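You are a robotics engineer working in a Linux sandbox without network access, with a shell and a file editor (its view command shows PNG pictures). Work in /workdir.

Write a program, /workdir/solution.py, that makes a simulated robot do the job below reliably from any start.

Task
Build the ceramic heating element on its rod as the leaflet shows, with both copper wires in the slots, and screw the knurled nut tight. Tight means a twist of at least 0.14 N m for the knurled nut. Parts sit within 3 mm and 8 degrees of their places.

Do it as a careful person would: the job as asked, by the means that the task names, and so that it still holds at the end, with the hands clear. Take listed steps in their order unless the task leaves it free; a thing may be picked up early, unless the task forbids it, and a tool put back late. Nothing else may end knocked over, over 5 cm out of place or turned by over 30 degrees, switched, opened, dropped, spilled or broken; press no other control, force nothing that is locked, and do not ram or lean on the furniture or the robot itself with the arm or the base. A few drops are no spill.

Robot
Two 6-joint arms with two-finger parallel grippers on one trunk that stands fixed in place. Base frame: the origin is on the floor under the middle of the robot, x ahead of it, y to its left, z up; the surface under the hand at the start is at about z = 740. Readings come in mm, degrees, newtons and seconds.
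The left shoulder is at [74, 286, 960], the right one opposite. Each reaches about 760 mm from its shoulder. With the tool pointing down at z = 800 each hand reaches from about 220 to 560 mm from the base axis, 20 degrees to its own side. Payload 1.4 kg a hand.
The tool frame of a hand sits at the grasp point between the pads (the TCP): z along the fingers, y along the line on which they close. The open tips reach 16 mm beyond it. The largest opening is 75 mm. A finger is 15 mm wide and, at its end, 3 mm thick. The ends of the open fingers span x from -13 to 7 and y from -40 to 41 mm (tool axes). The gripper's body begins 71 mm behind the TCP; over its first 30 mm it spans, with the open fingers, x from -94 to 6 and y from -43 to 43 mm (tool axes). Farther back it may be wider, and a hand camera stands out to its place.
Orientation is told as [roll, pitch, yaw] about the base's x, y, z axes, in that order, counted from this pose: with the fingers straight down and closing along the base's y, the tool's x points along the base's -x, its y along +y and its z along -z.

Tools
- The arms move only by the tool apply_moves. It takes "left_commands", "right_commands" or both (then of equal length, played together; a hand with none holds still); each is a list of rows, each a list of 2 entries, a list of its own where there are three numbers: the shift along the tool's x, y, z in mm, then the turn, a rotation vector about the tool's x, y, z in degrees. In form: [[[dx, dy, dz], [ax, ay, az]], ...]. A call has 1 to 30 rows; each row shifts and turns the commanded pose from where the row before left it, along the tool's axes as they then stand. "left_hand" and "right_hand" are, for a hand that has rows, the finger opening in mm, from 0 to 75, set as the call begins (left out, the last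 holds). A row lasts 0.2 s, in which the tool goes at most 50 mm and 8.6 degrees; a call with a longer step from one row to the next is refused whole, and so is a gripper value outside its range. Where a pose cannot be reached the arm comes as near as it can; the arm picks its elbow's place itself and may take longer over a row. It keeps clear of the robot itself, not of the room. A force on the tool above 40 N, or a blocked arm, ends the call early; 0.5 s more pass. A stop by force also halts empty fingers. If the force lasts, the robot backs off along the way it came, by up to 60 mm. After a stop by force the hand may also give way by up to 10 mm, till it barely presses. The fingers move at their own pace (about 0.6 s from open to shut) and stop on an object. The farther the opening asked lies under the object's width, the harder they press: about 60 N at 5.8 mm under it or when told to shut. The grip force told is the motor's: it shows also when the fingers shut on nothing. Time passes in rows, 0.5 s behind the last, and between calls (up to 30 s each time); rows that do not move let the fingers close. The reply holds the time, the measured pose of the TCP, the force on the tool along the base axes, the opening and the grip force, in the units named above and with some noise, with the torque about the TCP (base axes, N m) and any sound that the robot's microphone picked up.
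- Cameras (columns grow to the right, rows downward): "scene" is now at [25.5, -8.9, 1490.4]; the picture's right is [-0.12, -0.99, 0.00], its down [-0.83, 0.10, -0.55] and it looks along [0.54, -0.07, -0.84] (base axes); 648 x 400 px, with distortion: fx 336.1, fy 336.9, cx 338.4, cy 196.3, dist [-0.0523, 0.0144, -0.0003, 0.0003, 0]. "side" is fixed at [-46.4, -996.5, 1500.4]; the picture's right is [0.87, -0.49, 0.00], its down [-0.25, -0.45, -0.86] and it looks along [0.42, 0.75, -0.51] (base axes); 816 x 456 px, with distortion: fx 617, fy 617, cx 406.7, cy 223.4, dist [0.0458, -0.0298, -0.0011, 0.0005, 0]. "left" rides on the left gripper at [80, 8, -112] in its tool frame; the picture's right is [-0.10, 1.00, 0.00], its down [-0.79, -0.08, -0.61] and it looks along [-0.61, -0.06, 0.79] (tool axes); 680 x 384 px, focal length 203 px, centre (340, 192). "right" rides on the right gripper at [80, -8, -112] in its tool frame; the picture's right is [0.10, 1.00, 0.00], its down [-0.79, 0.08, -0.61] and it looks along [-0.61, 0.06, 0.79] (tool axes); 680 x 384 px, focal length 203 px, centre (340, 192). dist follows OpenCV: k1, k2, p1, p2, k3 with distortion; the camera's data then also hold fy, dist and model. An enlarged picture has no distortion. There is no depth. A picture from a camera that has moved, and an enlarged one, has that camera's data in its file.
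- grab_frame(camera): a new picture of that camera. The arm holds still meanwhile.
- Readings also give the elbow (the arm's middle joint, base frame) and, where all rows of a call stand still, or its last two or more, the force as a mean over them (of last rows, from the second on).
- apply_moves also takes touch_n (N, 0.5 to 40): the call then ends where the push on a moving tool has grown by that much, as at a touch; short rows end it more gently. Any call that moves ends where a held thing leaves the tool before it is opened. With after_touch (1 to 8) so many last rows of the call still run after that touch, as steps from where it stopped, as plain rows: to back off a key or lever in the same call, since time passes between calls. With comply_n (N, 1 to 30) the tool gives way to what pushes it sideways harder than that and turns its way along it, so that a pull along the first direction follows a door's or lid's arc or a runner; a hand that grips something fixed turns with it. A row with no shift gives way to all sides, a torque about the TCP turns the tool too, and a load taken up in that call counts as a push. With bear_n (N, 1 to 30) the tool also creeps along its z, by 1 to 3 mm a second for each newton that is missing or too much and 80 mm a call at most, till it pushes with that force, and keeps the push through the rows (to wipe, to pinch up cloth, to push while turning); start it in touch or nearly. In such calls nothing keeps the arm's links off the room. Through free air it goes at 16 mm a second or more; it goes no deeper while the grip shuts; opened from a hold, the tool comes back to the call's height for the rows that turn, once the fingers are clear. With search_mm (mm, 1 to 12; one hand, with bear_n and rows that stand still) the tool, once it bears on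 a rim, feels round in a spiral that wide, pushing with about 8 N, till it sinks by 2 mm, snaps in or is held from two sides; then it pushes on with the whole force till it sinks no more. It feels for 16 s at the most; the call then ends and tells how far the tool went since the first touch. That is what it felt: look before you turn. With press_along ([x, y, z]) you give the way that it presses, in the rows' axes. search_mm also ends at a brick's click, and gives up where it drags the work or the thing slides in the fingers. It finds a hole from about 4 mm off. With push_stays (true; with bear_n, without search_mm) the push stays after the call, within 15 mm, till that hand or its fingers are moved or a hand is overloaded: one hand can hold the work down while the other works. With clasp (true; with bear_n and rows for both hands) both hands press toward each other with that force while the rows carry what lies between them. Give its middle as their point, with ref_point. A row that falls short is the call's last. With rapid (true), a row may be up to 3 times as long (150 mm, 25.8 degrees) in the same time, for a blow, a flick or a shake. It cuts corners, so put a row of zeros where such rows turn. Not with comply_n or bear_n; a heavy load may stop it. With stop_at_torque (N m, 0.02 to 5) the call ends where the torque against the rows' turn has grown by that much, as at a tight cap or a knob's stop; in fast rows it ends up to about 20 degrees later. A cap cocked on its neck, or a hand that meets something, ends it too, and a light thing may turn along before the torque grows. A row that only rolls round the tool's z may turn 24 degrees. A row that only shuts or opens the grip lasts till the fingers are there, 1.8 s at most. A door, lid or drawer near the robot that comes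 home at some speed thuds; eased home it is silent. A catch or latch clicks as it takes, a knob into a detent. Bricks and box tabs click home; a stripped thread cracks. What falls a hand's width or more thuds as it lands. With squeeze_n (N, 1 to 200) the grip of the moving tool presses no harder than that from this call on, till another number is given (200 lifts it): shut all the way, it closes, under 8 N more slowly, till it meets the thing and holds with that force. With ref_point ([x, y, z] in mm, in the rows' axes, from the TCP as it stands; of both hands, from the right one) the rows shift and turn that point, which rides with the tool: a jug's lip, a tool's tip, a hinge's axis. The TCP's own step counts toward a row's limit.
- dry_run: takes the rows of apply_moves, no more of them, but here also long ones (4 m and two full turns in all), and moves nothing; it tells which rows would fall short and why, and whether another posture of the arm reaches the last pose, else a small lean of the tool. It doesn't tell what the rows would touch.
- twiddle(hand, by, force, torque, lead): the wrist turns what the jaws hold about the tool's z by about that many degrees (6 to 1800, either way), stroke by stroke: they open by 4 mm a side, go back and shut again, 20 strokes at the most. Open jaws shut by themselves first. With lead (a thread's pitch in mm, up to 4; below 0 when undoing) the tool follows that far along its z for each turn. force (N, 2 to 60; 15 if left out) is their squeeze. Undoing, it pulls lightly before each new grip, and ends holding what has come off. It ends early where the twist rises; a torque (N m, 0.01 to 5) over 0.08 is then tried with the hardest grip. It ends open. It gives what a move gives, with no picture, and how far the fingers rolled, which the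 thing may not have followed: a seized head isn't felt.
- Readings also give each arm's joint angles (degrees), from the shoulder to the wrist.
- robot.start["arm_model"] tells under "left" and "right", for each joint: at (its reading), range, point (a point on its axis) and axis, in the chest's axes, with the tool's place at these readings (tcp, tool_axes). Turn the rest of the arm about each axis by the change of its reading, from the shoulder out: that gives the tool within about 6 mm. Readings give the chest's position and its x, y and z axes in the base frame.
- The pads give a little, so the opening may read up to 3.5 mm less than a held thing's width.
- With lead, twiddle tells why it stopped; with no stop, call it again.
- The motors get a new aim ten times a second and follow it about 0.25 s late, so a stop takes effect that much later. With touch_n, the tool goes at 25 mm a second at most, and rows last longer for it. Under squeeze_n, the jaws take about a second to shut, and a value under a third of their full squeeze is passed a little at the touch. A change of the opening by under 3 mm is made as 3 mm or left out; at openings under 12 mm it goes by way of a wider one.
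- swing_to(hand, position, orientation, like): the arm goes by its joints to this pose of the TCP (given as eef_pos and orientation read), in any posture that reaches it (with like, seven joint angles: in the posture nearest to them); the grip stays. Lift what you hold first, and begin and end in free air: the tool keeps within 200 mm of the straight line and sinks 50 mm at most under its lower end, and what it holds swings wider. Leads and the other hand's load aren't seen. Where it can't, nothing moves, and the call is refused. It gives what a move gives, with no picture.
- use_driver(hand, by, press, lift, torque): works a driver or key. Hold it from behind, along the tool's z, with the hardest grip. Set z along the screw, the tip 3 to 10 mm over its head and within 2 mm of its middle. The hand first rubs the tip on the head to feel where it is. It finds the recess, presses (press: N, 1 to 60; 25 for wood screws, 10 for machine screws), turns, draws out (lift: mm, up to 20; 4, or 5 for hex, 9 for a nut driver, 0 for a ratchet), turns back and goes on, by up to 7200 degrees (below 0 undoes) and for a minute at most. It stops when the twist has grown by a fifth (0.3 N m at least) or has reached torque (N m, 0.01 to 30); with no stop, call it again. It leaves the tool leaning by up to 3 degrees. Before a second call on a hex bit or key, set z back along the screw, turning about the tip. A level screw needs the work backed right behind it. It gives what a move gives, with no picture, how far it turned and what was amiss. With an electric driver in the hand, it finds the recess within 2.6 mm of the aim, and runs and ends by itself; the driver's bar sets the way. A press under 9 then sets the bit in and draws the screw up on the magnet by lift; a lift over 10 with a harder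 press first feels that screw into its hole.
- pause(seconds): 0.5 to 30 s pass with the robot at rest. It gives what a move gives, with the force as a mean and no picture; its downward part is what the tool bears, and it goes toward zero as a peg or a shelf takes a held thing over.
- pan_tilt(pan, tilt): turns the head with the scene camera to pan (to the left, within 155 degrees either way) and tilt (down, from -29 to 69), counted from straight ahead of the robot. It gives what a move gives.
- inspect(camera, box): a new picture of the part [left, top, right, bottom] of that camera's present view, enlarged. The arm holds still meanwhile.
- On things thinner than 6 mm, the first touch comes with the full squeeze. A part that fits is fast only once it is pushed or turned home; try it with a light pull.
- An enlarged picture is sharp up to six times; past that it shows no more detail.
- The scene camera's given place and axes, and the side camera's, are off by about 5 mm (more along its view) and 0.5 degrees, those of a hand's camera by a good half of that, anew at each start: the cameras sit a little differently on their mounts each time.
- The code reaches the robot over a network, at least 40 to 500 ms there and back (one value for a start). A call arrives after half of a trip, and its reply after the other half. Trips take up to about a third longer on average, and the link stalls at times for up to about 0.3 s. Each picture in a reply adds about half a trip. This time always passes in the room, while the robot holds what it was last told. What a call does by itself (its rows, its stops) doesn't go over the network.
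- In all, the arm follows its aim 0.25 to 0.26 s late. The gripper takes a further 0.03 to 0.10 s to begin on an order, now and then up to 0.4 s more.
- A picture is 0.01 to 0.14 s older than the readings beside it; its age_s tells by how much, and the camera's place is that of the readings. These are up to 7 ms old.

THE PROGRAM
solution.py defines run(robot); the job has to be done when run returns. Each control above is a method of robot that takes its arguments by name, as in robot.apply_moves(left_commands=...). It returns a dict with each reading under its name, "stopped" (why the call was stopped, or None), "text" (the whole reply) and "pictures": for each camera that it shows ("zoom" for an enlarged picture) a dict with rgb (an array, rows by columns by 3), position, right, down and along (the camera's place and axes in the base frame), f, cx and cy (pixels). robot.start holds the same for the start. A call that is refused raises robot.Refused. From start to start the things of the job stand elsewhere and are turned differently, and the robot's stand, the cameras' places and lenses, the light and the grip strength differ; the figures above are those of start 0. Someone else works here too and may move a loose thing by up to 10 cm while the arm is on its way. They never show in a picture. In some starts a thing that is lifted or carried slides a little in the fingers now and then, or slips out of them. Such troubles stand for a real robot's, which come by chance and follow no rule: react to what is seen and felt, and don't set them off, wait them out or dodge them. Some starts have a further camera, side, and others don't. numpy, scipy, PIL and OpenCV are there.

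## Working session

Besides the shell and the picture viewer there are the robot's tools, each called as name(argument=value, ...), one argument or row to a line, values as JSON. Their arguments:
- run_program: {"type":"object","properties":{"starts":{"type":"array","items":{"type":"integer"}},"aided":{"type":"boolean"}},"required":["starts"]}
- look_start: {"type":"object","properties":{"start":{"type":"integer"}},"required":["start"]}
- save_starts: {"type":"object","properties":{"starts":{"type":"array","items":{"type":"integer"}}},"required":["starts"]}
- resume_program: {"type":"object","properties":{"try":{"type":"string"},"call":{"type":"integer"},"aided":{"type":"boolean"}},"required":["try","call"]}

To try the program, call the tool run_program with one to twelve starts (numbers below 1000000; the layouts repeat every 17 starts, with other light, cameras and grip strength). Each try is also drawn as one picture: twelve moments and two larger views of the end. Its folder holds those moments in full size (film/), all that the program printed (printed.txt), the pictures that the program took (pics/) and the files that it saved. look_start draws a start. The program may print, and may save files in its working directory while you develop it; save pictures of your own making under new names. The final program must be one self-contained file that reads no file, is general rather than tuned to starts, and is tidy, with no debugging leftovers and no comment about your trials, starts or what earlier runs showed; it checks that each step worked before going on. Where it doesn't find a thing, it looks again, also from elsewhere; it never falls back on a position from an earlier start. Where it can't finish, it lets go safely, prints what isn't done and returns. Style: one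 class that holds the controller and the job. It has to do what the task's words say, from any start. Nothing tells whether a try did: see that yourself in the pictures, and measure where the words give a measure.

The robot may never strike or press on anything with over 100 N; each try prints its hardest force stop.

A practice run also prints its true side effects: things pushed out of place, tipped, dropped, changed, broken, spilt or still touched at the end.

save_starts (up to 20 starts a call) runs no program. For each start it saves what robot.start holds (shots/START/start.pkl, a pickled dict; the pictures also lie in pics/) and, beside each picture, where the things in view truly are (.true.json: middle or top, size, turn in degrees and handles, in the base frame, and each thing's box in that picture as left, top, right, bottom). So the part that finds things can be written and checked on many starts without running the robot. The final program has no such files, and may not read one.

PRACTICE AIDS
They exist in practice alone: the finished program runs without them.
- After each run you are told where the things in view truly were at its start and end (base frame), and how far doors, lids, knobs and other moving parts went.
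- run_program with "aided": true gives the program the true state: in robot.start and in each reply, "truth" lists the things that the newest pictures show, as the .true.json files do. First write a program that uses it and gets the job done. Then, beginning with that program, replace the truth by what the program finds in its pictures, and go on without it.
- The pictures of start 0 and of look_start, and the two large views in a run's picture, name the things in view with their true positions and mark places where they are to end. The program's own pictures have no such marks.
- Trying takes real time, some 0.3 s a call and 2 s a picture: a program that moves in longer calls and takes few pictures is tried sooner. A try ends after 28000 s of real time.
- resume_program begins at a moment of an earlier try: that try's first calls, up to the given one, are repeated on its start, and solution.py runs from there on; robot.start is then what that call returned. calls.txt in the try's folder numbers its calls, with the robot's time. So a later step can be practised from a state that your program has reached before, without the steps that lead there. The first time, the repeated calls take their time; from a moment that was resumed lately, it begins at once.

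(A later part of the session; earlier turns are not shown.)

```bash
cd /workdir; ls; ls dev; ls runs; wc -l dev/p*_*.py; cat mk.sh
```

```text
blob.py
dev
mk.sh
mos.py
out.txt
pics
runs
shots
solution.py
start0
base.py
blob.py
cal.py
e1.py
e10.py
e11.py
e12.py
e2.py
e3.py
e4.py
e5.py
e6.py
e7.py
e8.py
e9.py
glue.py
kin.py
lib.py
logs.py
p1_geom.py
p2_arm.py
p3_vision.py
p4_control.py
p6_stack.py
spy.py
t1.py
t10.py
t11.py
t12.py
t13.py
t14.py
t15.py
t16.py
t17.py
t18.py
t19.py
t2.py
t20.py
t21.py
t22.py
t23.py
t3.py
t4.py
t5.py
t6.py
t7.py
t8.py
t9.py
vis0.py
002_start5
003_start5
005_start0
005_start10
005_start11
005_start16
005_start9
006_start5
007_start5
008_start5
009_start5
010_start12
010_start5
011_start5
012_start1
012_start12
012_start8
013_start1
013_start8
014_start1
014_start12
014_start3
014_start8
015_start1
016_start1
017_start1
   76 dev/p1_geom.py
   68 dev/p2_arm.py
  278 dev/p3_vision.py
  199 dev/p4_control.py
  210 dev/p6_stack.py
  831 total
cat dev/p[0-9]_*.py dev/spy.py "$@" > solution.py
```

```bash
cd /workdir; cat dev/p1_geom.py dev/p2_arm.py
```

```text
from functools import partial
from itertools import product
from types import SimpleNamespace as Record

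import cv2
import numpy as np
from scipy.spatial.transform import Rotation

UP = np.array([0.0, 0.0, 1.0])


# ---------------------------------------------------------------- poses

def turn(degrees):
    """Rotation matrix of a rotation vector in degrees."""
    return cv2.Rodrigues(np.radians(np.asarray(degrees, float)))[0]


def turn_of(matrix):
    """Rotation vector in degrees of a rotation matrix."""
    return Rotation.from_matrix(matrix[:3, :3]).as_rotvec(degrees=True)


def frame(origin=(0, 0, 0), axes=None):
    """4 x 4 pose from a place and a rotation matrix."""
    pose = np.eye(4)
    pose[:3, 3] = origin
    if axes is not None:
        pose[:3, :3] = axes
    return pose


def inverse(pose):
    return frame(-pose[:3, :3].T @ pose[:3, 3], pose[:3, :3].T)


def place(pose, points):
    return np.asarray(points, float) @ pose[:3, :3].T + pose[:3, 3]


def nudged(pose, shift=(0, 0, 0), degrees=(0, 0, 0)):
    """The pose shifted, and turned about its own origin, along the base axes."""
    return frame(pose[:3, 3] + shift, turn(degrees) @ pose[:3, :3])


def difference(pose, other):
    """Shift and turn (base axes) that lead from `other` to `pose`."""
    return np.r_[pose[:3, 3] - other[:3, 3], turn_of(pose[:3, :3] @ other[:3, :3].T)]


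def length(vector):
    return np.linalg.norm(vector, axis=-1)


def unit(vector):
    return vector / np.maximum(length(vector), 1e-9)[..., None]


def angle(a, b):
    return np.degrees(np.arccos(np.clip(unit(a) @ unit(b), -1, 1)))


def swing(a, b):
    """Shortest rotation that takes direction a to direction b."""
    axis = np.cross(a, b)
    if length(axis) < 1e-9:
        axis = np.cross(a, [0.6, 0.8, 0.0])
    return turn(unit(axis) * angle(a, b))


def heading(vector):
    return np.degrees(np.arctan2(vector[1], vector[0]))


def wrapped(degrees, period=360.0):
    return (degrees + period / 2) % period - period / 2


def tool_axes(yaw, lean):
    """Axes of a tool that points down, leaned forward along the heading `yaw`."""
    return turn([0, 0, yaw]) @ turn([0, -lean, 0]) @ np.diag([-1.0, 1.0, -1.0])


def route(corners, pace):
    """Poses along straight lines through `corners`, at most `pace` mm and 8 degrees apart."""
    poses = []
    for start, end in zip(corners, corners[1:]):
        way = difference(end, start)
        count = int(max(length(way[:3]) / pace, length(way[3:]) / 8)) + 1
        poses += [nudged(start, way[:3] * i / count, way[3:] * i / count) for i in range(1, count + 1)]
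    return poses


# ---------------------------------------------------------------- arms

def arm_of(model, chest):
    """Kinematic data, in the base frame, of the joints that can move."""
    limits = np.array(model["range"], float)
    used = limits[:, 1] > limits[:, 0]
    axes = Rotation.from_matrix(np.array(model["tool_axes"]).T).as_matrix()
    return Record(used=used, limits=limits[used], rest=np.array(model["at"])[used],
                  points=place(chest, model["point"])[used],
                  axes=unit(np.array(model["axis"])[used] @ chest[:3, :3].T),
                  tool=chest @ frame(model["tcp"], axes))


def chain(arm, joints):
    """Tool poses, joint axes and joint points for rows of joint angles."""
    joints = np.atleast_2d(joints)
    link = np.tile(np.eye(4), (len(joints), 1, 1))
    axes, points = [], []
    for axis, point, moved in zip(arm.axes, arm.points, np.radians(joints - arm.rest).T):
        axes.append(link[:, :3, :3] @ axis)
        points.append(link[:, :3, :3] @ point + link[:, :3, 3])
        step = np.tile(np.eye(4), (len(joints), 1, 1))
        step[:, :3, :3] = Rotation.from_rotvec(moved[:, None] * axis).as_matrix()
        step[:, :3, 3] = point - step[:, :3, :3] @ point
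        link = link @ step
    return link @ arm.tool, np.stack(axes, 1), np.stack(points, 1)


def solve(arm, poses):
    """Joint angles for each pose, and how many degrees they stay clear of their limits.

    The clearance is negative for a pose that is out of reach.
    """
    poses = np.reshape(poses, (-1, 4, 4))
    wrist = poses[:, :3, 3] - 150 * poses[:, :3, 2] - arm.points[0]
    joints = np.tile([0.0, 25.0, 100.0, 20.0, 90.0, 0.0], (len(poses), 1))
    joints[:, 0] = np.degrees(np.arctan2(wrist[:, 1], wrist[:, 0]))
    for _ in range(20):
        tool, axes, points = chain(arm, joints)
        twist = Rotation.from_matrix(poses[:, :3, :3] @ tool[:, :3, :3].transpose(0, 2, 1))
        error = np.hstack([poses[:, :3, 3] - tool[:, :3, 3], 200 * twist.as_rotvec()])
        if length(error).max() < 0.01:
            break
        slopes = np.dstack([np.cross(axes, tool[:, None, :3, 3] - points), 200 * axes])
        normal = slopes @ slopes.transpose(0, 2, 1) + 20 * np.eye(6)
        step = np.degrees(np.linalg.solve(normal, slopes @ error[..., None])[..., 0])
        joints += step / np.maximum(1, np.abs(step).max(1, keepdims=True) / 25)
        joints = np.clip(joints, *arm.limits.T)
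    low = arm.limits[:, 0] + [0, 0, STRETCHED_ELBOW, 0, 0, 0]
    room = np.minimum(joints - low, arm.limits[:, 1] - joints).min(1)
    return joints, np.where(length(error) < 0.5, room, -99)
```

```bash
cd /workdir; cat dev/p3_vision.py
```

```text
# ---------------------------------------------------------------- shapes

SLOT_HALF_ANGLE = np.radians(15.0)
SLOT_FLOOR = 10.3
ROD_LENGTH = 136.0
ROD_RADIUS = 2.93
WIRE_OFFSET = 13.95
WIRE_RADIUS = 1.58
WIRE_DROP = 34.2
THREAD_LENGTH = 22.0


def solid(profile, rims=None, slots=False, windows=False, at=(0, 0, 0)):
    """A turned body. `profile` holds (radius, z) from top to bottom; `rims` are its sharp edges.

    A body without any only hides what lies behind it.
    """
    return Record(profile=np.array(profile, float), slots=slots, windows=windows,
                  rims=range(len(profile)) if rims is None else rims, at=np.array(at, float))


def kind_of(name, height, radius, body, flips=True, waist=0.0):
    """A kind of part. One that `flips` may go on the rod with either face up; it is held at its `waist`."""
    return Record(name=name, height=height, radius=radius, model=[body], slots=body.slots, flips=flips, waist=waist)


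SPACER = kind_of("cold spacer", 22, 18.0, solid([(3.6, 11), (18, 11), (18, -11), (3.6, -11)], slots=True))
BOBBIN = kind_of("wound bobbin", 28, 18.0,
                 solid([(3.6, 14), (18, 14), (18, -14), (3.6, -14)], slots=True, windows=True))
DISC = kind_of("end disc", 12, 18.0, solid([(3.55, 6), (14.1, 6), (18, 1.9), (18, -6), (3.55, -6)]), False)
WASHER = kind_of("thick washer", 4, 11.0,
                 solid([(4.3, 2), (10.7, 2), (11, 1.7), (11, -1.7), (10.7, -2), (4.3, -2)], (0, 2, 3)))
NUT = kind_of("knurled nut", 14, 13.0,
              solid([(3.3, 7), (11.85, 7), (12.7, 6.1), (12.7, -2.75), (11.85, -3.2), (7.05, -3.2), (7.05, -6.9),
                     (3.3, -6.9)], (0, 1, 2, 3, 6, 7)), False, 1.7)
COVERED_DISC = DISC.model + [solid([(0, 10.3), (12, 10.3), (12, 5.9), (0, 5.9)], ())]
ORDER = [SPACER, BOBBIN, BOBBIN, BOBBIN, DISC, WASHER, NUT]


def extent(kind, pose):
    """How far a part in this pose reaches sideways, and up or down, from its middle."""
    cosine = min(1.0, abs(pose[2, 2]))
    sine, half = np.sqrt(1 - cosine ** 2), kind.height / 2
    return np.hypot(kind.radius, half * sine), half * cosine + kind.radius * sine


def head_model(bare):
    """The top `bare` mm of the rod and its wires. The origin is the rod's tip, the wires lie on x."""
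    levels = [0, -1.65, -min(THREAD_LENGTH, bare - 0.1), -bare]
    rod = solid([(0, 0), *zip([2.0] + [ROD_RADIUS] * 3, levels), (0, -bare)],
                (1, 3) if bare > THREAD_LENGTH + 2 else (1,))
    if bare < WIRE_DROP + 10:
        return [rod]
    wire = [(0, -WIRE_DROP), (0.7, -WIRE_DROP), (WIRE_RADIUS, -WIRE_DROP - 1.7), (WIRE_RADIUS, -bare), (0, -bare)]
    return [rod] + [solid(wire, (1,), at=(side * WIRE_OFFSET, 0, 0)) for side in (1, -1)]


def inside(body, points):
    local = points - body.at
    radius, z = np.hypot(local[..., 0], local[..., 1]), local[..., 2]
    wall = body.profile[1:-1][::-1]
    outer = np.interp(z, wall[:, 1] + np.arange(len(wall)) * 1e-6, wall[:, 0])
    hit = (z > wall[0, 1] + 0.05) & (z < wall[-1, 1] - 0.05)
    hit &= (radius < outer - 0.05) & (radius > body.profile[:, 0].min() + 0.05)
    if body.slots:
        beside = np.abs(local[..., 1]) > np.abs(local[..., 0]) * np.tan(SLOT_HALF_ANGLE) + 0.05
        hit &= (radius < SLOT_FLOOR - 0.05) | beside
    return hit


def polar(radius, phi, z):
    return np.array([radius * np.cos(phi), radius * np.sin(phi), z])


def segment(start, end, count):
    """Points and tangents along a straight edge."""
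    share = (np.arange(count)[:, None] + 0.5) / count
    return np.hstack([start + (end - start) * share, np.tile(unit(end - start), (count, 1))])


def arc(radius, z, first, last, count):
    """Points and tangents along a level arc."""
    phi = first + (last - first) * (np.arange(count) + 0.5) / count
    return np.c_[radius * np.cos(phi), radius * np.sin(phi), np.full(count, z), -np.sin(phi), np.cos(phi), 0 * phi]


def fixed_edges(body):
    """The sharp edges of a body."""
    found, half = [], SLOT_HALF_ANGLE
    for radius, z in body.profile[list(body.rims)]:
        if not (body.slots and radius > SLOT_FLOOR):
            found.append(arc(radius, z, 0, 2 * np.pi, max(24, int(6.3 * radius))))
            continue
        for middle in (0, np.pi):
            found.append(arc(radius, z, middle + half, middle + np.pi - half, 45))
            found.append(arc(SLOT_FLOOR, z, middle - half, middle + half, 5))
            found += [segment(polar(SLOT_FLOOR, phi, z), polar(radius, phi, z), 7)
                      for phi in (middle - half, middle + half)]
    radius, top, bottom = body.profile[:, 0].max(), body.profile[0, 1], body.profile[-1, 1]
    if body.slots:
        found += [segment(polar(radius, phi, top), polar(radius, phi, bottom), int(top - bottom))
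                  for phi in (-half, half, np.pi - half, np.pi + half)]
    if body.windows:
        for middle in np.radians([45, 90, 135, 225, 270, 315]):
            found += [segment(polar(radius, phi, 11.8), polar(radius, phi, -11.8), 10)
                      for phi in (middle - 0.12, middle + 0.12)]
            found += [arc(radius, z, middle - 0.08, middle + 0.08, 2) for z in (11.8, -11.8)]
    return np.vstack(found)


def edges(body, eye):
    """Sharp edges and silhouettes of a body as seen from `eye`: rows of point and tangent."""
    if not hasattr(body, "sharp"):
        body.sharp = fixed_edges(body)
    found, eye = [body.sharp], eye - body.at
    for (r1, z1), (r2, z2) in zip(body.profile[1:-2], body.profile[2:-1]):
        if z1 - z2 < 1.2:
            continue
        cosine = (r1 + (r2 - r1) * (eye[2] - z1) / (z2 - z1)) / length(eye[:2])
        for side in (1, -1) if abs(cosine) < 0.98 else ():
            phi = np.arctan2(eye[1], eye[0]) + side * np.arccos(cosine)
            if not (body.slots and abs(np.sin(phi)) < np.sin(SLOT_HALF_ANGLE)):
                found.append(segment(polar(r1, phi, z1), polar(r2, phi, z2), int(np.clip(z1 - z2, 8, 70))))
    return np.vstack(found) + np.r_[body.at, 0, 0, 0]


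# ---------------------------------------------------------------- fitting shapes to pictures

RAY_STEPS = np.array([0.3, 0.7, 1.3, 2, 3, 4.5, 6, 8, 10, 13, 16, 20, 24, 28, 33, 39, 46])
FAINT_EDGE = 0.04
SEEN = 0.42


def view_of(picture):
    left, _, right = np.linalg.svd(np.array([picture["right"], picture["down"], picture["along"]], float))
    rgb = picture["rgb"].astype(np.float32)
    return Record(eye=np.array(picture["position"], float), axes=left @ right, f=picture["f"],
                  centre=np.array([picture["cx"], picture["cy"]]) - 0.5, size=np.array(rgb.shape[1::-1]),
                  rgb=cv2.GaussianBlur(rgb, (0, 0), 0.8), fields={}, screens=[])


def project(view, points):
    local = (points - view.eye) @ view.axes.T
    return view.centre + view.f * local[..., :2] / local[..., 2:]


def ray(view, pixels):
    plane = (np.asarray(pixels, float) - view.centre) / view.f
    return unit(plane @ view.axes[:2] + view.axes[2])


def outline(view, model, pose):
    """The model's edge points that the view shows: their places, pixels and picture normals."""
    eye = place(inverse(pose), view.eye)
    found = np.vstack([edges(body, eye) for body in model if len(body.rims)])
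    sight = found[:, None, :3] + unit(eye - found[:, :3])[:, None] * RAY_STEPS[:, None]
    hidden = np.any([inside(body, sight).any(1) for body in model], 0)
    for test, where in view.screens:
        hidden |= test(place(inverse(where) @ pose, sight)).any(1)
    points = place(pose, found[:, :3])
    pixels = project(view, points)
    along = unit(project(view, points + 0.05 * found[:, 3:] @ pose[:3, :3].T) - pixels)
    shown = ~hidden & np.all((pixels > 3) & (pixels < view.size - 4), 1)
    return points[shown], pixels[shown], along[shown, ::-1] * [-1, 1]


def nearest_edges(view, pixels, normals, reach):
    """Distance along each normal to the likeliest edge within `reach` pixels, and its weight."""
    steps = np.arange(-reach - 1, reach + 1.01, 0.5)
    colours = 0
    for aside in (-2, 0, 2):
        spots = pixels[:, None] + steps[:, None] * normals[:, None] + aside * normals[:, None, ::-1] * [1, -1]
        colours = colours + cv2.remap(view.rgb, spots.astype(np.float32), None, cv2.INTER_LINEAR,
                                      borderMode=cv2.BORDER_REPLICATE) / 3
    slope = length(colours[:, 2:] - colours[:, :-2]) / (colours.mean((1, 2))[:, None] + 10)
    steps, middle = steps[2:-2], slope[:, 1:-1]
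    merit = (middle >= slope[:, :-2]) & (middle > slope[:, 2:])
    merit = merit * np.sqrt(middle) * np.exp(-(steps / reach) ** 2)
    best, row = merit.argmax(1), np.arange(len(pixels))
    before, peak, after = slope[row, best], slope[row, best + 1], slope[row, best + 2]
    distance = steps[best] + 0.25 * (before - after) / np.minimum(before - 2 * peak + after, -1e-9)
    found = merit.max(1) > 0
    return np.where(found, distance, 0), found * peak ** 2 / (peak ** 2 + FAINT_EDGE ** 2)


def refine(view, model, pose, doubt, reaches=(8, 5, 3, 2, 2, 2)):
    """Fit the pose to the edges in the view.

    `doubt` tells how far it may be off: in mm, in degrees and, where that differs, in mm of depth.
    """
    spring, expected = np.diag(10 / np.repeat(doubt[:2], 3) ** 2), pose
    sight = unit(pose[:3, 3] - view.eye)
    spring[:3, :3] += np.outer(sight, sight) * (10 / doubt[2 % len(doubt)] ** 2 - spring[0, 0])
    for reach in reaches:
        points, pixels, normals = outline(view, model, pose)
        if len(points) < 20:
            return Record(pose=pose, score=0.0)
        local = (points - view.eye) @ view.axes.T
        depth = local[:, 2:]
        pull = np.hstack([normals, -(normals * local[:, :2]).sum(1, keepdims=True) / depth])
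        pull = pull * view.f / depth @ view.axes
        slopes = np.hstack([pull, np.radians(np.cross(points - pose[:3, 3], pull))])
        distance, weight = nearest_edges(view, pixels, normals, reach)
        step, back = np.zeros(6), spring @ difference(expected, pose)
        for slack in reach * np.array([0.8, 0.8, 0.5, 0.5, 0.5, 0.5]):
            trust = weight / (1 + ((distance - slopes @ step) / slack) ** 2) ** 2
            step = np.linalg.solve(slopes.T * trust @ slopes + spring, slopes.T @ (trust * distance) + back)
        pose = nudged(pose, step[:3], step[3:])
    return Record(pose=pose, score=float(np.mean(weight * np.exp(-(distance - slopes @ step) ** 2))))


def edge_field(view, shrink):
    """Strength and doubled direction of the picture's edges, at a reduced size."""
    if shrink not in view.fields:
        level = np.log(view.rgb + 10)
        gx, gy = cv2.Sobel(level, -1, 1, 0) / 8, cv2.Sobel(level, -1, 0, 1) / 8
        xx, yy, xy = (gx * gx).sum(2), (gy * gy).sum(2), (gx * gy).sum(2)
        field = np.dstack([xx - yy, 2 * xy]) / (xx + yy + FAINT_EDGE ** 2)[..., None]
        view.fields[shrink] = cv2.GaussianBlur(field, (0, 0), 0.8 * shrink)[::shrink, ::shrink]
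    return view.fields[shrink]


def sweep(view, model, pose, reach, shrink=2):
    """Slide the model's outline up to `reach` mm across the picture, to where it lies on edges."""
    _, pixels, normals = outline(view, model, pose)
    if len(pixels) < 20:
        return Record(pose=pose, score=0.0)
    margin = int(reach * view.f / length(pose[:3, 3] - view.eye) / shrink) + 1
    cells = np.round(pixels / shrink).astype(int)
    low, high = cells.min(0), cells.max(0) + 1
    pattern = np.zeros((*(high - low)[::-1], 2), np.float32)
    doubled = np.c_[normals[:, 0] ** 2 - normals[:, 1] ** 2, 2 * normals[:, 0] * normals[:, 1]]
    np.add.at(pattern, tuple((cells - low).T[::-1]), doubled / len(cells))
    field = np.pad(edge_field(view, shrink), ((margin, margin), (margin, margin), (0, 0)))
    window = field[low[1]:high[1] + 2 * margin, low[0]:high[0] + 2 * margin]
    _, score, _, at = cv2.minMaxLoc(cv2.matchTemplate(window, pattern, cv2.TM_CCORR))
    aim = ray(view, project(view, pose[:3, 3]) + (np.array(at) - margin) * shrink)
    about_eye = frame(view.eye, swing(pose[:3, 3] - view.eye, aim)) @ frame(-view.eye)
    return Record(pose=about_eye @ pose, score=score)


def locate(view, model, guesses, reach, doubt, tries=3):
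    """Best fit of the model within `reach` mm of any of the guessed poses."""
    swept = []
    for guess in guesses:
        sight = guess[:3, 3] - view.eye
        count = min(3, int(min(reach, 2 * doubt[2 % len(doubt)]) / length(sight) / 0.04 + 0.5))
        swept += [sweep(view, model, nudged(guess, sight * 0.04 * k), reach) for k in range(-count, count + 1)]
    swept.sort(key=lambda fit: -fit.score)
    return max((refine(view, model, fit.pose, doubt) for fit in swept[:tries]), key=score_of)


def score_of(fit):
    return fit.score


def keep_turn(kind, pose, earlier):
    """A round part's turn about its axis cannot be seen: it keeps the one it had."""
    if kind.slots:
        return pose
    return frame(pose[:3, 3], swing(earlier[:3, 2], pose[:3, 2]) @ earlier[:3, :3])


def gauged(view, head):
    """The head's pose with its distance taken from the 1 mm pitch of the thread, where that shows."""
    facing = np.radians(heading(place(inverse(head), view.eye)))
    z = np.arange(1.5 - THREAD_LENGTH, -2.5, 0.1)
    spots = np.array([polar(2.8, np.full(len(z), facing + aside), z).T for aside in np.linspace(-1, 1, 16)])
    grey = cv2.remap(view.rgb.mean(2), project(view, place(head, spots)).astype(np.float32), None, cv2.INTER_CUBIC)
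    smooth = cv2.GaussianBlur(grey, (0, 0), 8, sigmaY=0.1)
    ripple = (grey - smooth) / (smooth + 10) * np.sqrt(np.abs(np.sin(np.linspace(0, np.pi, len(z)))))
    pitches = np.arange(0.955, 1.045, 0.001)
    power = (np.abs(ripple @ np.exp(2j * np.pi * z[:, None] / pitches)) ** 2).sum(0)
    if power.max() < 0.07 * len(z) * (ripple ** 2).sum() or power.argmax() in (0, len(pitches) - 1):
        return head
    return nudged(head, (head[:3, 3] - view.eye) * (1 / pitches[power.argmax()] - 1))
```

```bash
cd /workdir; cat dev/p4_control.py
```

```text
# ---------------------------------------------------------------- the robot and the kit, in mm and degrees

HANDS = ("left", "right")
SIDE = {"left": 1, "right": -1}
STRETCHED_ELBOW = 25.0
TREMBLE = np.array([0.9, 2.0, -1.8, 1.8, 1.3, 1.0])
SHOULDER_PLAY = 1.1
SAG_LIMIT = np.array([8.0, 8.0, 14.0, 2.5, 2.5, 2.5])
HEAD_HEIGHT = 162.0
BOARD = np.array([270.0, 130.0, 12.0])

# Balls that fill one finger and the gripper's body: x, y (of a finger: beyond its pad), z, radius.
FINGER = np.array([(6, 1.5, 15, 1.4), (-4, 1.5, 15, 1.4), (4, 3, 3, 3), (-14, 3, 3, 3), (2, 6, -12, 5),
                   (-26, 6, -12, 5), (-1, 10, -30, 9), (-40, 10, -30, 9), (-5, 14, -55, 13), (-80, 14, -55, 13)])
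BODY = np.array([(x, y, -86, 17) for x in (-80, -44, -8) for y in (-29, 0, 29)]
                + [(-44, 0, -125, 34), (-44, 0, -175, 36), (-44, 0, -225, 45),
                   (10, 0, -122, 6), (35, 0, -122, 6), (60, 0, -122, 6), (85, 0, -119, 20)])
GRIP_POINTS = [(3, 0, 10), (4, 0, 12), (5, 0, 14)]
GRIP_FORCE = 22.0


def other(hand):
    return HANDS[hand == "left"]


class Job:
    """Drives the robot and builds the heating element."""

    def __init__(self, robot):
        self.robot = robot
        self.readings = start = robot.start
        chest = frame(start["chest position"], np.array(start["chest axes"]).T)
        self.arms = {hand: arm_of(start["arm_model"][hand], chest) for hand in HANDS}
        self.aim = {hand: self.tool(hand) for hand in HANDS}
        self.sag = {hand: np.zeros(6) for hand in HANDS}
        self.lenses = {name: view_of(start["pictures"][name]) for name in ("scene", *HANDS)}
        self.mounts = {hand: inverse(self.tool(hand)) @ frame(self.lenses[hand].eye, self.lenses[hand].axes.T)
                       for hand in HANDS}
        self.head = None
        self.loose = []
        self.posts = []
        self.stacked = 0
        self.load = None

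    # ------------------------------------------------------------ readings and motion

    def call(self, control, **arguments):
        reply = getattr(self.robot, control)(**arguments)
        if "left_eef_pos" in reply:
            self.readings = reply
        return reply

    def tool(self, hand):
        """The tool's pose as it is read."""
        axes = Rotation.from_euler("xyz", self.readings[hand + "_orientation"], degrees=True).as_matrix()
        return frame(self.readings[hand + "_eef_pos"], axes @ tool_axes(0, 0))

    def gap(self, hand):
        return self.readings[hand + "_finger_gap"]

    def follow(self, hand, poses, opening=None, **options):
        """Lead the commanded pose through `poses`, one a row. False if the arm was stopped."""
        if opening is not None:
            options[hand + "_hand"] = float(opening)
        for first in range(0, len(poses), 30):
            rows = []
            for pose in poses[first:first + 30]:
                step = inverse(self.aim[hand]) @ pose
                rows.append([step[:3, 3].tolist(), turn_of(step).tolist()])
                self.aim[hand] = pose
            if self.call("apply_moves", **{hand + "_commands": rows}, **options)["stopped"]:
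                self.aim[hand] = self.tool(hand)
                return False
        return True

    def move(self, hand, *poses, pace=35.0, **options):
        """Go along straight lines through `poses`, at `pace` mm a row."""
        return self.follow(hand, route([self.aim[hand], *poses], pace), **options)

    def ease(self, hand, pose, rows=14):
        """Go a short way while the joints tremble less and less, which undoes their friction."""
        arm = self.arms[hand]
        start, end = solve(arm, [self.aim[hand], pose])[0]
        count = np.arange(rows + 1)[:, None]
        middle = end + (start - end) * np.maximum(0, 1 - (count + 1) / 3)
        self.follow(hand, chain(arm, middle + TREMBLE * (1 - count / rows) * (-1) ** count)[0])

    def approach(self, hand, pose, gain=0.7):
        """One eased step that brings the read pose to `pose`, allowing for the arm's sag."""
        sag = self.sag[hand]
        target = nudged(pose, -sag[:3], -sag[3:])
        way = difference(target, self.aim[hand])
        if length(way[:3]) > 20 or length(way[3:]) > 5:
            self.move(hand, target, pace=12)
        self.ease(hand, target)
        error = difference(self.tool(hand), pose)
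        sag[:] = np.clip(sag + gain * error, -SAG_LIMIT, SAG_LIMIT)
        return error

    def settle(self, hand, pose, level, height):
        """Bring the read pose to within about `level` mm sideways and `height` mm in height of `pose`."""
        for attempt in range(7):
            error = self.approach(hand, pose, 0.6)
            slack = 1 + 0.15 * attempt
            if length(error[:2]) < level * slack and abs(error[2]) < height * slack:
                return True
        return False

    def dip(self, hand, depth, play=SHOULDER_PLAY):
        """Lower the tool by the shoulder alone: the other joints' friction then keeps it from swerving."""
        arm = self.arms[hand]
        joints = np.tile(solve(arm, self.aim[hand])[0], (6, 1))
        radius = length((self.aim[hand][:3, 3] - chain(arm, joints[0])[2][0, 1])[:2])
        joints[:, 1] += np.linspace(0.7 * play, play + np.degrees(depth / radius), len(joints))
        self.follow(hand, chain(arm, joints)[0])

    def fingers(self, hand, opening, **options):
        self.follow(hand, [self.aim[hand]], opening, **options)

    def look(self, camera, middle, span):
        """An enlarged picture that shows `span` mm from top to bottom round the point `middle`."""
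        lens = self.lenses[camera]
        if camera in HANDS:
            pose = self.tool(camera) @ self.mounts[camera]
            lens.eye, lens.axes = pose[:3, 3], pose[:3, :3].T
        depth = (middle - lens.eye) @ lens.axes[2]
        stretch = length(middle - lens.eye) / depth
        half = lens.size / 2 * np.clip(span * stretch * lens.f / depth / lens.size[1], 1 / 6, 1)
        centre = np.clip(project(lens, middle), half, lens.size - half)
        reply = self.call("inspect", camera=camera, box=np.r_[centre - half, centre + half].tolist())
        view = view_of(reply["pictures"]["zoom"])
        if camera in HANDS:
            view.tool = frame(view.eye, view.axes.T) @ inverse(self.mounts[camera])
        return view

    # ------------------------------------------------------------ keeping clear of things

    def bare_rod(self):
        """How much of the rod stands free above the parts that are on it."""
        return ROD_LENGTH - sum(kind.height for kind in ORDER[:self.stacked])

    def distances(self, points, ignore=None):
        """Rough distance of each point from the table and from what stands on it."""
        local = place(inverse(self.head), points)
        height = local[..., 2] + HEAD_HEIGHT
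        over_board = np.max([np.abs(local[..., 0]) - BOARD[0], np.abs(local[..., 1]) - BOARD[1], height], 0)
        found = [height + BOARD[2], over_board]
        tip = self.head[:3, 3]
        columns = [(tip, 4, 0), (tip, 18, -min(WIRE_DROP, self.bare_rod())), (tip, 44, -ROD_LENGTH)]
        columns += [(post, 12, 0) for post in self.posts]
        for part in self.loose:
            if part is not ignore:
                wide, high = extent(part.kind, part.pose)
                columns.append((part.pose[:3, 3], wide, high))
        for middle, radius, top in columns:
            found.append(np.maximum(length(points[..., :2] - middle[:2]) - radius, points[..., 2] - middle[2] - top))
        return np.min(found, 0)

    def clearance(self, poses, opening, ignore=None):
        """For each tool pose the room round the fingers' ends, and round the rest of the gripper."""
        poses = np.reshape(poses, (-1, 4, 4))
        fingers = [(FINGER + [0, opening / 2, 0, 0]) * [1, side, 1, 1] for side in (1, -1)]
        balls = np.vstack([*fingers, BODY])
        points = balls[:, :3] @ poses[:, :3, :3].transpose(0, 2, 1) + poses[:, None, :3, 3]
        room = self.distances(points, ignore) - balls[:, 3]
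        return room[:, balls[:, 2] > 0].min(1), room[:, balls[:, 2] <= 0].min(1)

    def rest_pose(self, hand):
        """A pose beside the robot that leaves the table in the scene camera's sight."""
        return frame(self.arms[hand].points[0] + [170, 170 * SIDE[hand], 80], tool_axes(20 * SIDE[hand], 15))

    def raised(self, hand, pose, height):
        """The pose lifted to `height`, and drawn in toward the arm as far as its reach demands."""
        inward = unit((self.arms[hand].points[0] - pose[:3, 3]) * [1, 1, 0])
        lift = max(0.0, height - pose[2, 3]) * UP
        options = [nudged(pose, lift + inward * back) for back in range(0, 200, 10)]
        return options[np.argmax(solve(self.arms[hand], options)[1] > 3)]

    def travel(self, hand, goal, opening=None):
        """Go from one free pose to another, over what lies between them."""
        start, arm, tip = self.aim[hand], self.arms[hand], self.head[2, 3]
        ways = [[self.raised(hand, start, height), self.raised(hand, goal, height)] for height in (tip - 70, tip + 65)]
        outward = heading(self.head[:3, 3] - arm.points[0])
        near = frame(arm.points[0] * [1, 1, 0] + polar(340, np.radians(outward / 2), tip + 70), tool_axes(outward / 2, 35))
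        ways.append([ways[1][0], near, ways[1][1]])
        for way in ways:
            poses = route(way, 15)
            if solve(arm, poses)[1].min() > 0 and np.min(self.clearance(poses, 75)) > 35:
                break
        return self.move(hand, *way, goal, opening=opening)

    def park(self, hand):
        if length(difference(self.aim[hand], self.rest_pose(hand))[:3]) > 1:
            if self.head is None:
                self.move(hand, self.rest_pose(hand))
            else:
                self.travel(hand, self.rest_pose(hand))
```

```bash
cd /workdir; cat dev/p6_stack.py
```

```text
    # ------------------------------------------------------------ choosing a grasp

    def seat(self, kind, gap):
        """Pose of a part whose underside is `gap` mm above the rod's tip, in the head's frame."""
        return frame((0, 0, gap + kind.height / 2))

    def threading_options(self, hand, kind, grips):
        """For each pose of the part in the tool: its best turn on the rod, and the cost of that."""
        arm, grips = self.arms[hand], np.reshape(grips, (-1, 4, 4))
        outward = heading(self.head[:3, 3] - arm.points[0])
        holds = np.linalg.inv(grips)
        yaws = np.degrees(np.arctan2(holds[:, 1, 2], holds[:, 0, 2])) + heading(self.head[:3, 0])
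        turns = 180 * np.round((outward - yaws) / 180) if kind.slots else wrapped(outward - yaws)
        holds = np.array([frame(axes=turn([0, 0, degrees])) for degrees in turns]) @ holds
        room = np.min([solve(arm, self.head @ self.seat(kind, gap) @ holds)[1] for gap in (30, -self.bare_rod())], 0)
        lean = np.degrees(np.arccos(np.clip(-holds[:, 2, 2], -1, 1)))
        roll = np.degrees(np.arcsin(np.abs(holds[:, 2, 1])))
        cost = np.maximum(0, 25 - room) / 8 + np.abs(lean - 46) / 8 + roll / 8
        if kind.slots:
            slant = np.abs(wrapped(yaws - heading(self.head[:3, 1]), 180))
            cost += np.interp(slant, [0, 20, 32, 50, 65, 90], [0.8, 0, 0, 2, 5, 20])
        fits = (room > 3) & (lean > 30) & (lean < 62) & (roll < 20) & (holds[:, 2, 0] < 0)
        return turns, np.where(fits, cost, np.inf)

    def grasps(self, hand, part):
        """Tool poses that pinch the part across its axis without touching anything, and their costs."""
        arm, kind, axis = self.arms[hand], part.kind, part.pose[:3, 2]
        middle = place(part.pose, kind.waist * UP)
        outward = heading(middle - arm.points[0])
        poses, costs = [], []
        for yaw, lean in product(outward + np.arange(-90, 91, 6), (12, 24, 34, 42, 46, 50, 55)):
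            level = tool_axes(yaw, lean)
            across = np.cross(axis, level[:, 2])
            if length(across) > 0.15:
                across = unit(across) * np.sign(across @ level[:, 1] + 1e-9)
                axes = np.c_[np.cross(across, level[:, 2]), across, level[:, 2]]
                poses += [frame(middle - axes @ point, axes) for point in GRIP_POINTS]
                costs += [0.0, 0.5, 2.5]
        poses, costs = np.array(poses), np.array(costs)
        tips, body = self.clearance(poses, 2 * kind.radius + 18, part)
        free = (tips > 1) & (body > 6)
        poses, costs = poses[free], (costs + np.maximum(0, 16 - body) / 3 + np.maximum(0, 2 - tips))[free]
        if not len(poses):
            return poses, costs
        room = np.minimum(solve(arm, poses)[1], solve(arm, frame((0, 0, 45)) @ poses)[1])
        camera = place(inverse(self.head), (poses @ frame(BODY[-1, :3]))[:, :3, 3])
        abroad = np.maximum(0, np.abs(camera[:, 0]) - BOARD[0] - 20)
        costs = costs + np.maximum(0, 25 - room) / 8 + abroad / 15
        return poses[room > 4], costs[room > 4]

    def plan(self, part):
        """The best way to take the part; `direct` if it can go from there straight on to the rod."""
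        options = []
        for hand in HANDS:
            poses, costs = self.grasps(hand, part)
            if len(poses):
                totals = costs + self.threading_options(hand, part.kind, np.linalg.inv(poses) @ part.pose)[1]
                best = np.argmin(totals)
                options.append(Record(hand=hand, hold=inverse(part.pose) @ poses[best], cost=totals[best]))
        return min(options, key=lambda option: option.cost, default=None)

    # ------------------------------------------------------------ picking

    def sight(self, hand, kind, expected, reach, span, doubt):
        """Find a part near its expected pose with a hand camera."""
        view = self.look(hand, expected[:3, 3], span)
        fit = locate(view, kind.model, [expected], reach, doubt)
        fit.pose = keep_turn(kind, fit.pose, expected)
        fit.grip = inverse(view.tool) @ fit.pose
        return fit

    def pick(self, part, plan):
        """Take the part up. False if it is not where it was or does not come along."""
        hand, kind, pose = plan.hand, part.kind, part.pose
        self.park(other(hand))
        self.travel(hand, nudged(pose @ plan.hold, 45 * UP), 2 * kind.radius + 20)
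        fit = self.sight(hand, kind, pose, 24, 85, (20, 5))
        if fit.score < SEEN:
            return False
        self.move(hand, nudged(fit.pose @ plan.hold, 36 * UP), nudged(fit.pose @ plan.hold, 16 * UP), pace=12)
        self.approach(hand, nudged(fit.pose @ plan.hold, 7 * UP))
        for _ in range(3):
            fit = self.sight(hand, kind, fit.pose, 6, 55, (5, 2))
            if fit.score < SEEN:
                return False
            error = difference(self.tool(hand), fit.pose @ plan.hold)
            if length(error[:2]) < 2 and abs(error[2]) < 2:
                break
            self.settle(hand, fit.pose @ plan.hold, 1.3, 1.4)
        self.fingers(hand, 0, squeeze_n=GRIP_FORCE)
        self.load = Record(hand=hand, kind=kind, grip=inverse(self.tool(hand)) @ fit.pose)
        self.loose = [rest for rest in self.loose if rest is not part]
        self.move(hand, nudged(self.aim[hand], 55 * UP), pace=12)
        return self.check_load()

    def check_load(self):
        """Measure how the part sits in the fingers. False if it is gone."""
        hand, kind = self.load.hand, self.load.kind
        if self.gap(hand) < 2 * kind.radius - 7:
            return False
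        fit = self.sight(hand, kind, self.tool(hand) @ self.load.grip, 8, 58, (5, 4, 0.1 if kind is WASHER else 3))
        self.load.grip = fit.grip
        return fit.score > SEEN

    # ------------------------------------------------------------ threading

    def rod_view(self, hand, tip, shown, margin):
        """A picture of the top `shown` mm of the rod, in which the held part counts as a screen."""
        view = self.look(hand, tip - UP * shown / 2, shown + 2 * margin)
        if self.load:
            view.screens = [(partial(inside, self.load.kind.model[0]), view.tool @ self.load.grip)]
        return view

    def sight_rod(self, hand, expected, reach):
        """Pose of the head as the hand's camera has it, from the wires or else from the top part; or None."""
        bare, doubt = self.bare_rod(), 4 if reach > 10 else 1
        view, model = self.rod_view(hand, expected[:3, 3], min(bare + 15, 120), reach + 3), head_model(bare)
        if len(model) == 1:
            top = self.sight_top(view, expected, reach, doubt)
            return top.head if top.score > SEEN else None
        rolls = (-4, -2, 0, 2, 4) if reach > 10 else (0,)
        fit = locate(view, model, [nudged(expected, degrees=view.axes[2] * roll) for roll in rolls], reach, (20, doubt))
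        guesses = [nudged(fit.pose, degrees=UP * yaw) for yaw in (doubt + 1) * np.linspace(-1.5, 1.5, 5)]
        fit = max((locate(view, model, [guess], 2.5 * doubt, (10, 3), 1) for guess in guesses), key=score_of)
        fit = refine(view, model, fit.pose, (20, 6), (3, 2, 2, 2))
        self.note_rod(view, model, fit)
        return fit.pose if fit.score > SEEN else None

    def sight_top(self, view, head, reach, doubt):
        """Fit of the topmost wide part on the rod, with the pose of the head that follows from it."""
        count = min(self.stacked, ORDER.index(WASHER))
        kind = ORDER[count - 1]
        depth = ROD_LENGTH - sum(part.height for part in ORDER[:count]) + kind.height / 2
        expected = head @ frame((0, 0, -depth))
        guesses = [expected @ frame(axes=turn([0, 0, yaw])) for yaw in ((-7, 0, 7) if kind.slots else (0,))]
        model = kind.model if count == self.stacked else COVERED_DISC
        fit = locate(view, model, guesses, reach, (10, doubt + 2))
        fit.head = frame(place(fit.pose, [0, 0, depth]), swing(head[:3, 2], fit.pose[:3, 2]) @ head[:3, :3])
        self.note_top(view, model, fit)
        return fit

    def sight_tip(self, hand, head):
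        """The head's pose, made exact at the rod's tip from a close picture."""
        bare = self.bare_rod()
        view, model = self.rod_view(hand, head[:3, 3], min(bare, 40), 8), head_model(min(bare, 50))
        fit = locate(view, model, [head], 3, (3, 0.1, 0.1))
        self.note_rod(view, model, fit)
        if fit.score < 0.3:
            return head
        return gauged(view, fit.pose) if len(model) > 1 else fit.pose

    def note_rod(self, *a): pass
    def note_top(self, *a): pass

    def thread(self):
        """Bring the held part's hole over the rod's tip and on to it. Gives the head's pose, or None."""
        hand, kind = self.load.hand, self.load.kind
        spin = frame(axes=turn([0, 0, self.threading_options(hand, kind, self.load.grip)[0][0]]))

        def hover(head, gap):
            return head @ self.seat(kind, gap) @ spin @ inverse(self.load.grip)

        self.travel(hand, hover(self.head, 30))
        head = self.check_load() and self.sight_rod(hand, self.head, 24)
        if head is None or head is False:
            return None
        self.move(hand, hover(head, 19), pace=8)
        for beyond in (0, 0, 2, -2, 4, -4, 0):
            self.settle(hand, hover(head, 11), 1.8, 2.5)
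            if not self.check_load():
                return None
            seen = self.sight_rod(hand, head, 5)
            head = self.sight_tip(hand, head if seen is None else seen)
            ahead = unit(self.tool(hand)[:3, 2] * [1, 1, 0])
            self.settle(hand, nudged(hover(head, 6), ahead * beyond), 0.6, 2.5)
            self.dip(hand, self.load_gap(head) + 7)
            if self.load_gap(head) > -5:
                self.dip(hand, 5, 0)
            if not self.check_load():
                return None
            if self.load_gap(head) < -3.5:
                return head
            self.move(hand, hover(head, 20), pace=6)
        return None

    def load_gap(self, head):
        """Height of the held part's underside above the rod's tip."""
        pose = inverse(head) @ self.tool(self.load.hand) @ self.load.grip
        return place(pose, [0, 0, -self.load.kind.height / 2])[2]

    def slide_home(self, head):
        """Lower the threaded part to just above its seat, let it go and draw the hand back."""
        hand, kind = self.load.hand, self.load.kind
        tool = self.tool(hand)
        corner = place(inverse(head) @ tool, [7, 0, 16])[2]
        underside = self.load_gap(head)
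        lean = np.radians(angle(-tool[:3, 2], head[:3, 2]))
        way = min(min(underside, corner) + self.bare_rod() - 3, corner + 87 / np.cos(lean) - 12)
        floor = tool[2, 3] - way
        while self.tool(hand)[2, 3] > floor + 2:
            before = self.tool(hand)[2, 3]
            step = min(30, before - floor)
            self.move(hand, nudged(self.aim[hand], -step * UP), pace=6)
            if before - self.tool(hand)[2, 3] < step / 3:
                break
        self.fingers(hand, 2 * kind.radius + 25)
        self.load = None
        back = -unit(tool[:3, 2] * [1, 1, 0])
        self.move(hand, nudged(self.aim[hand], 45 * back + 20 * UP), pace=15)
```

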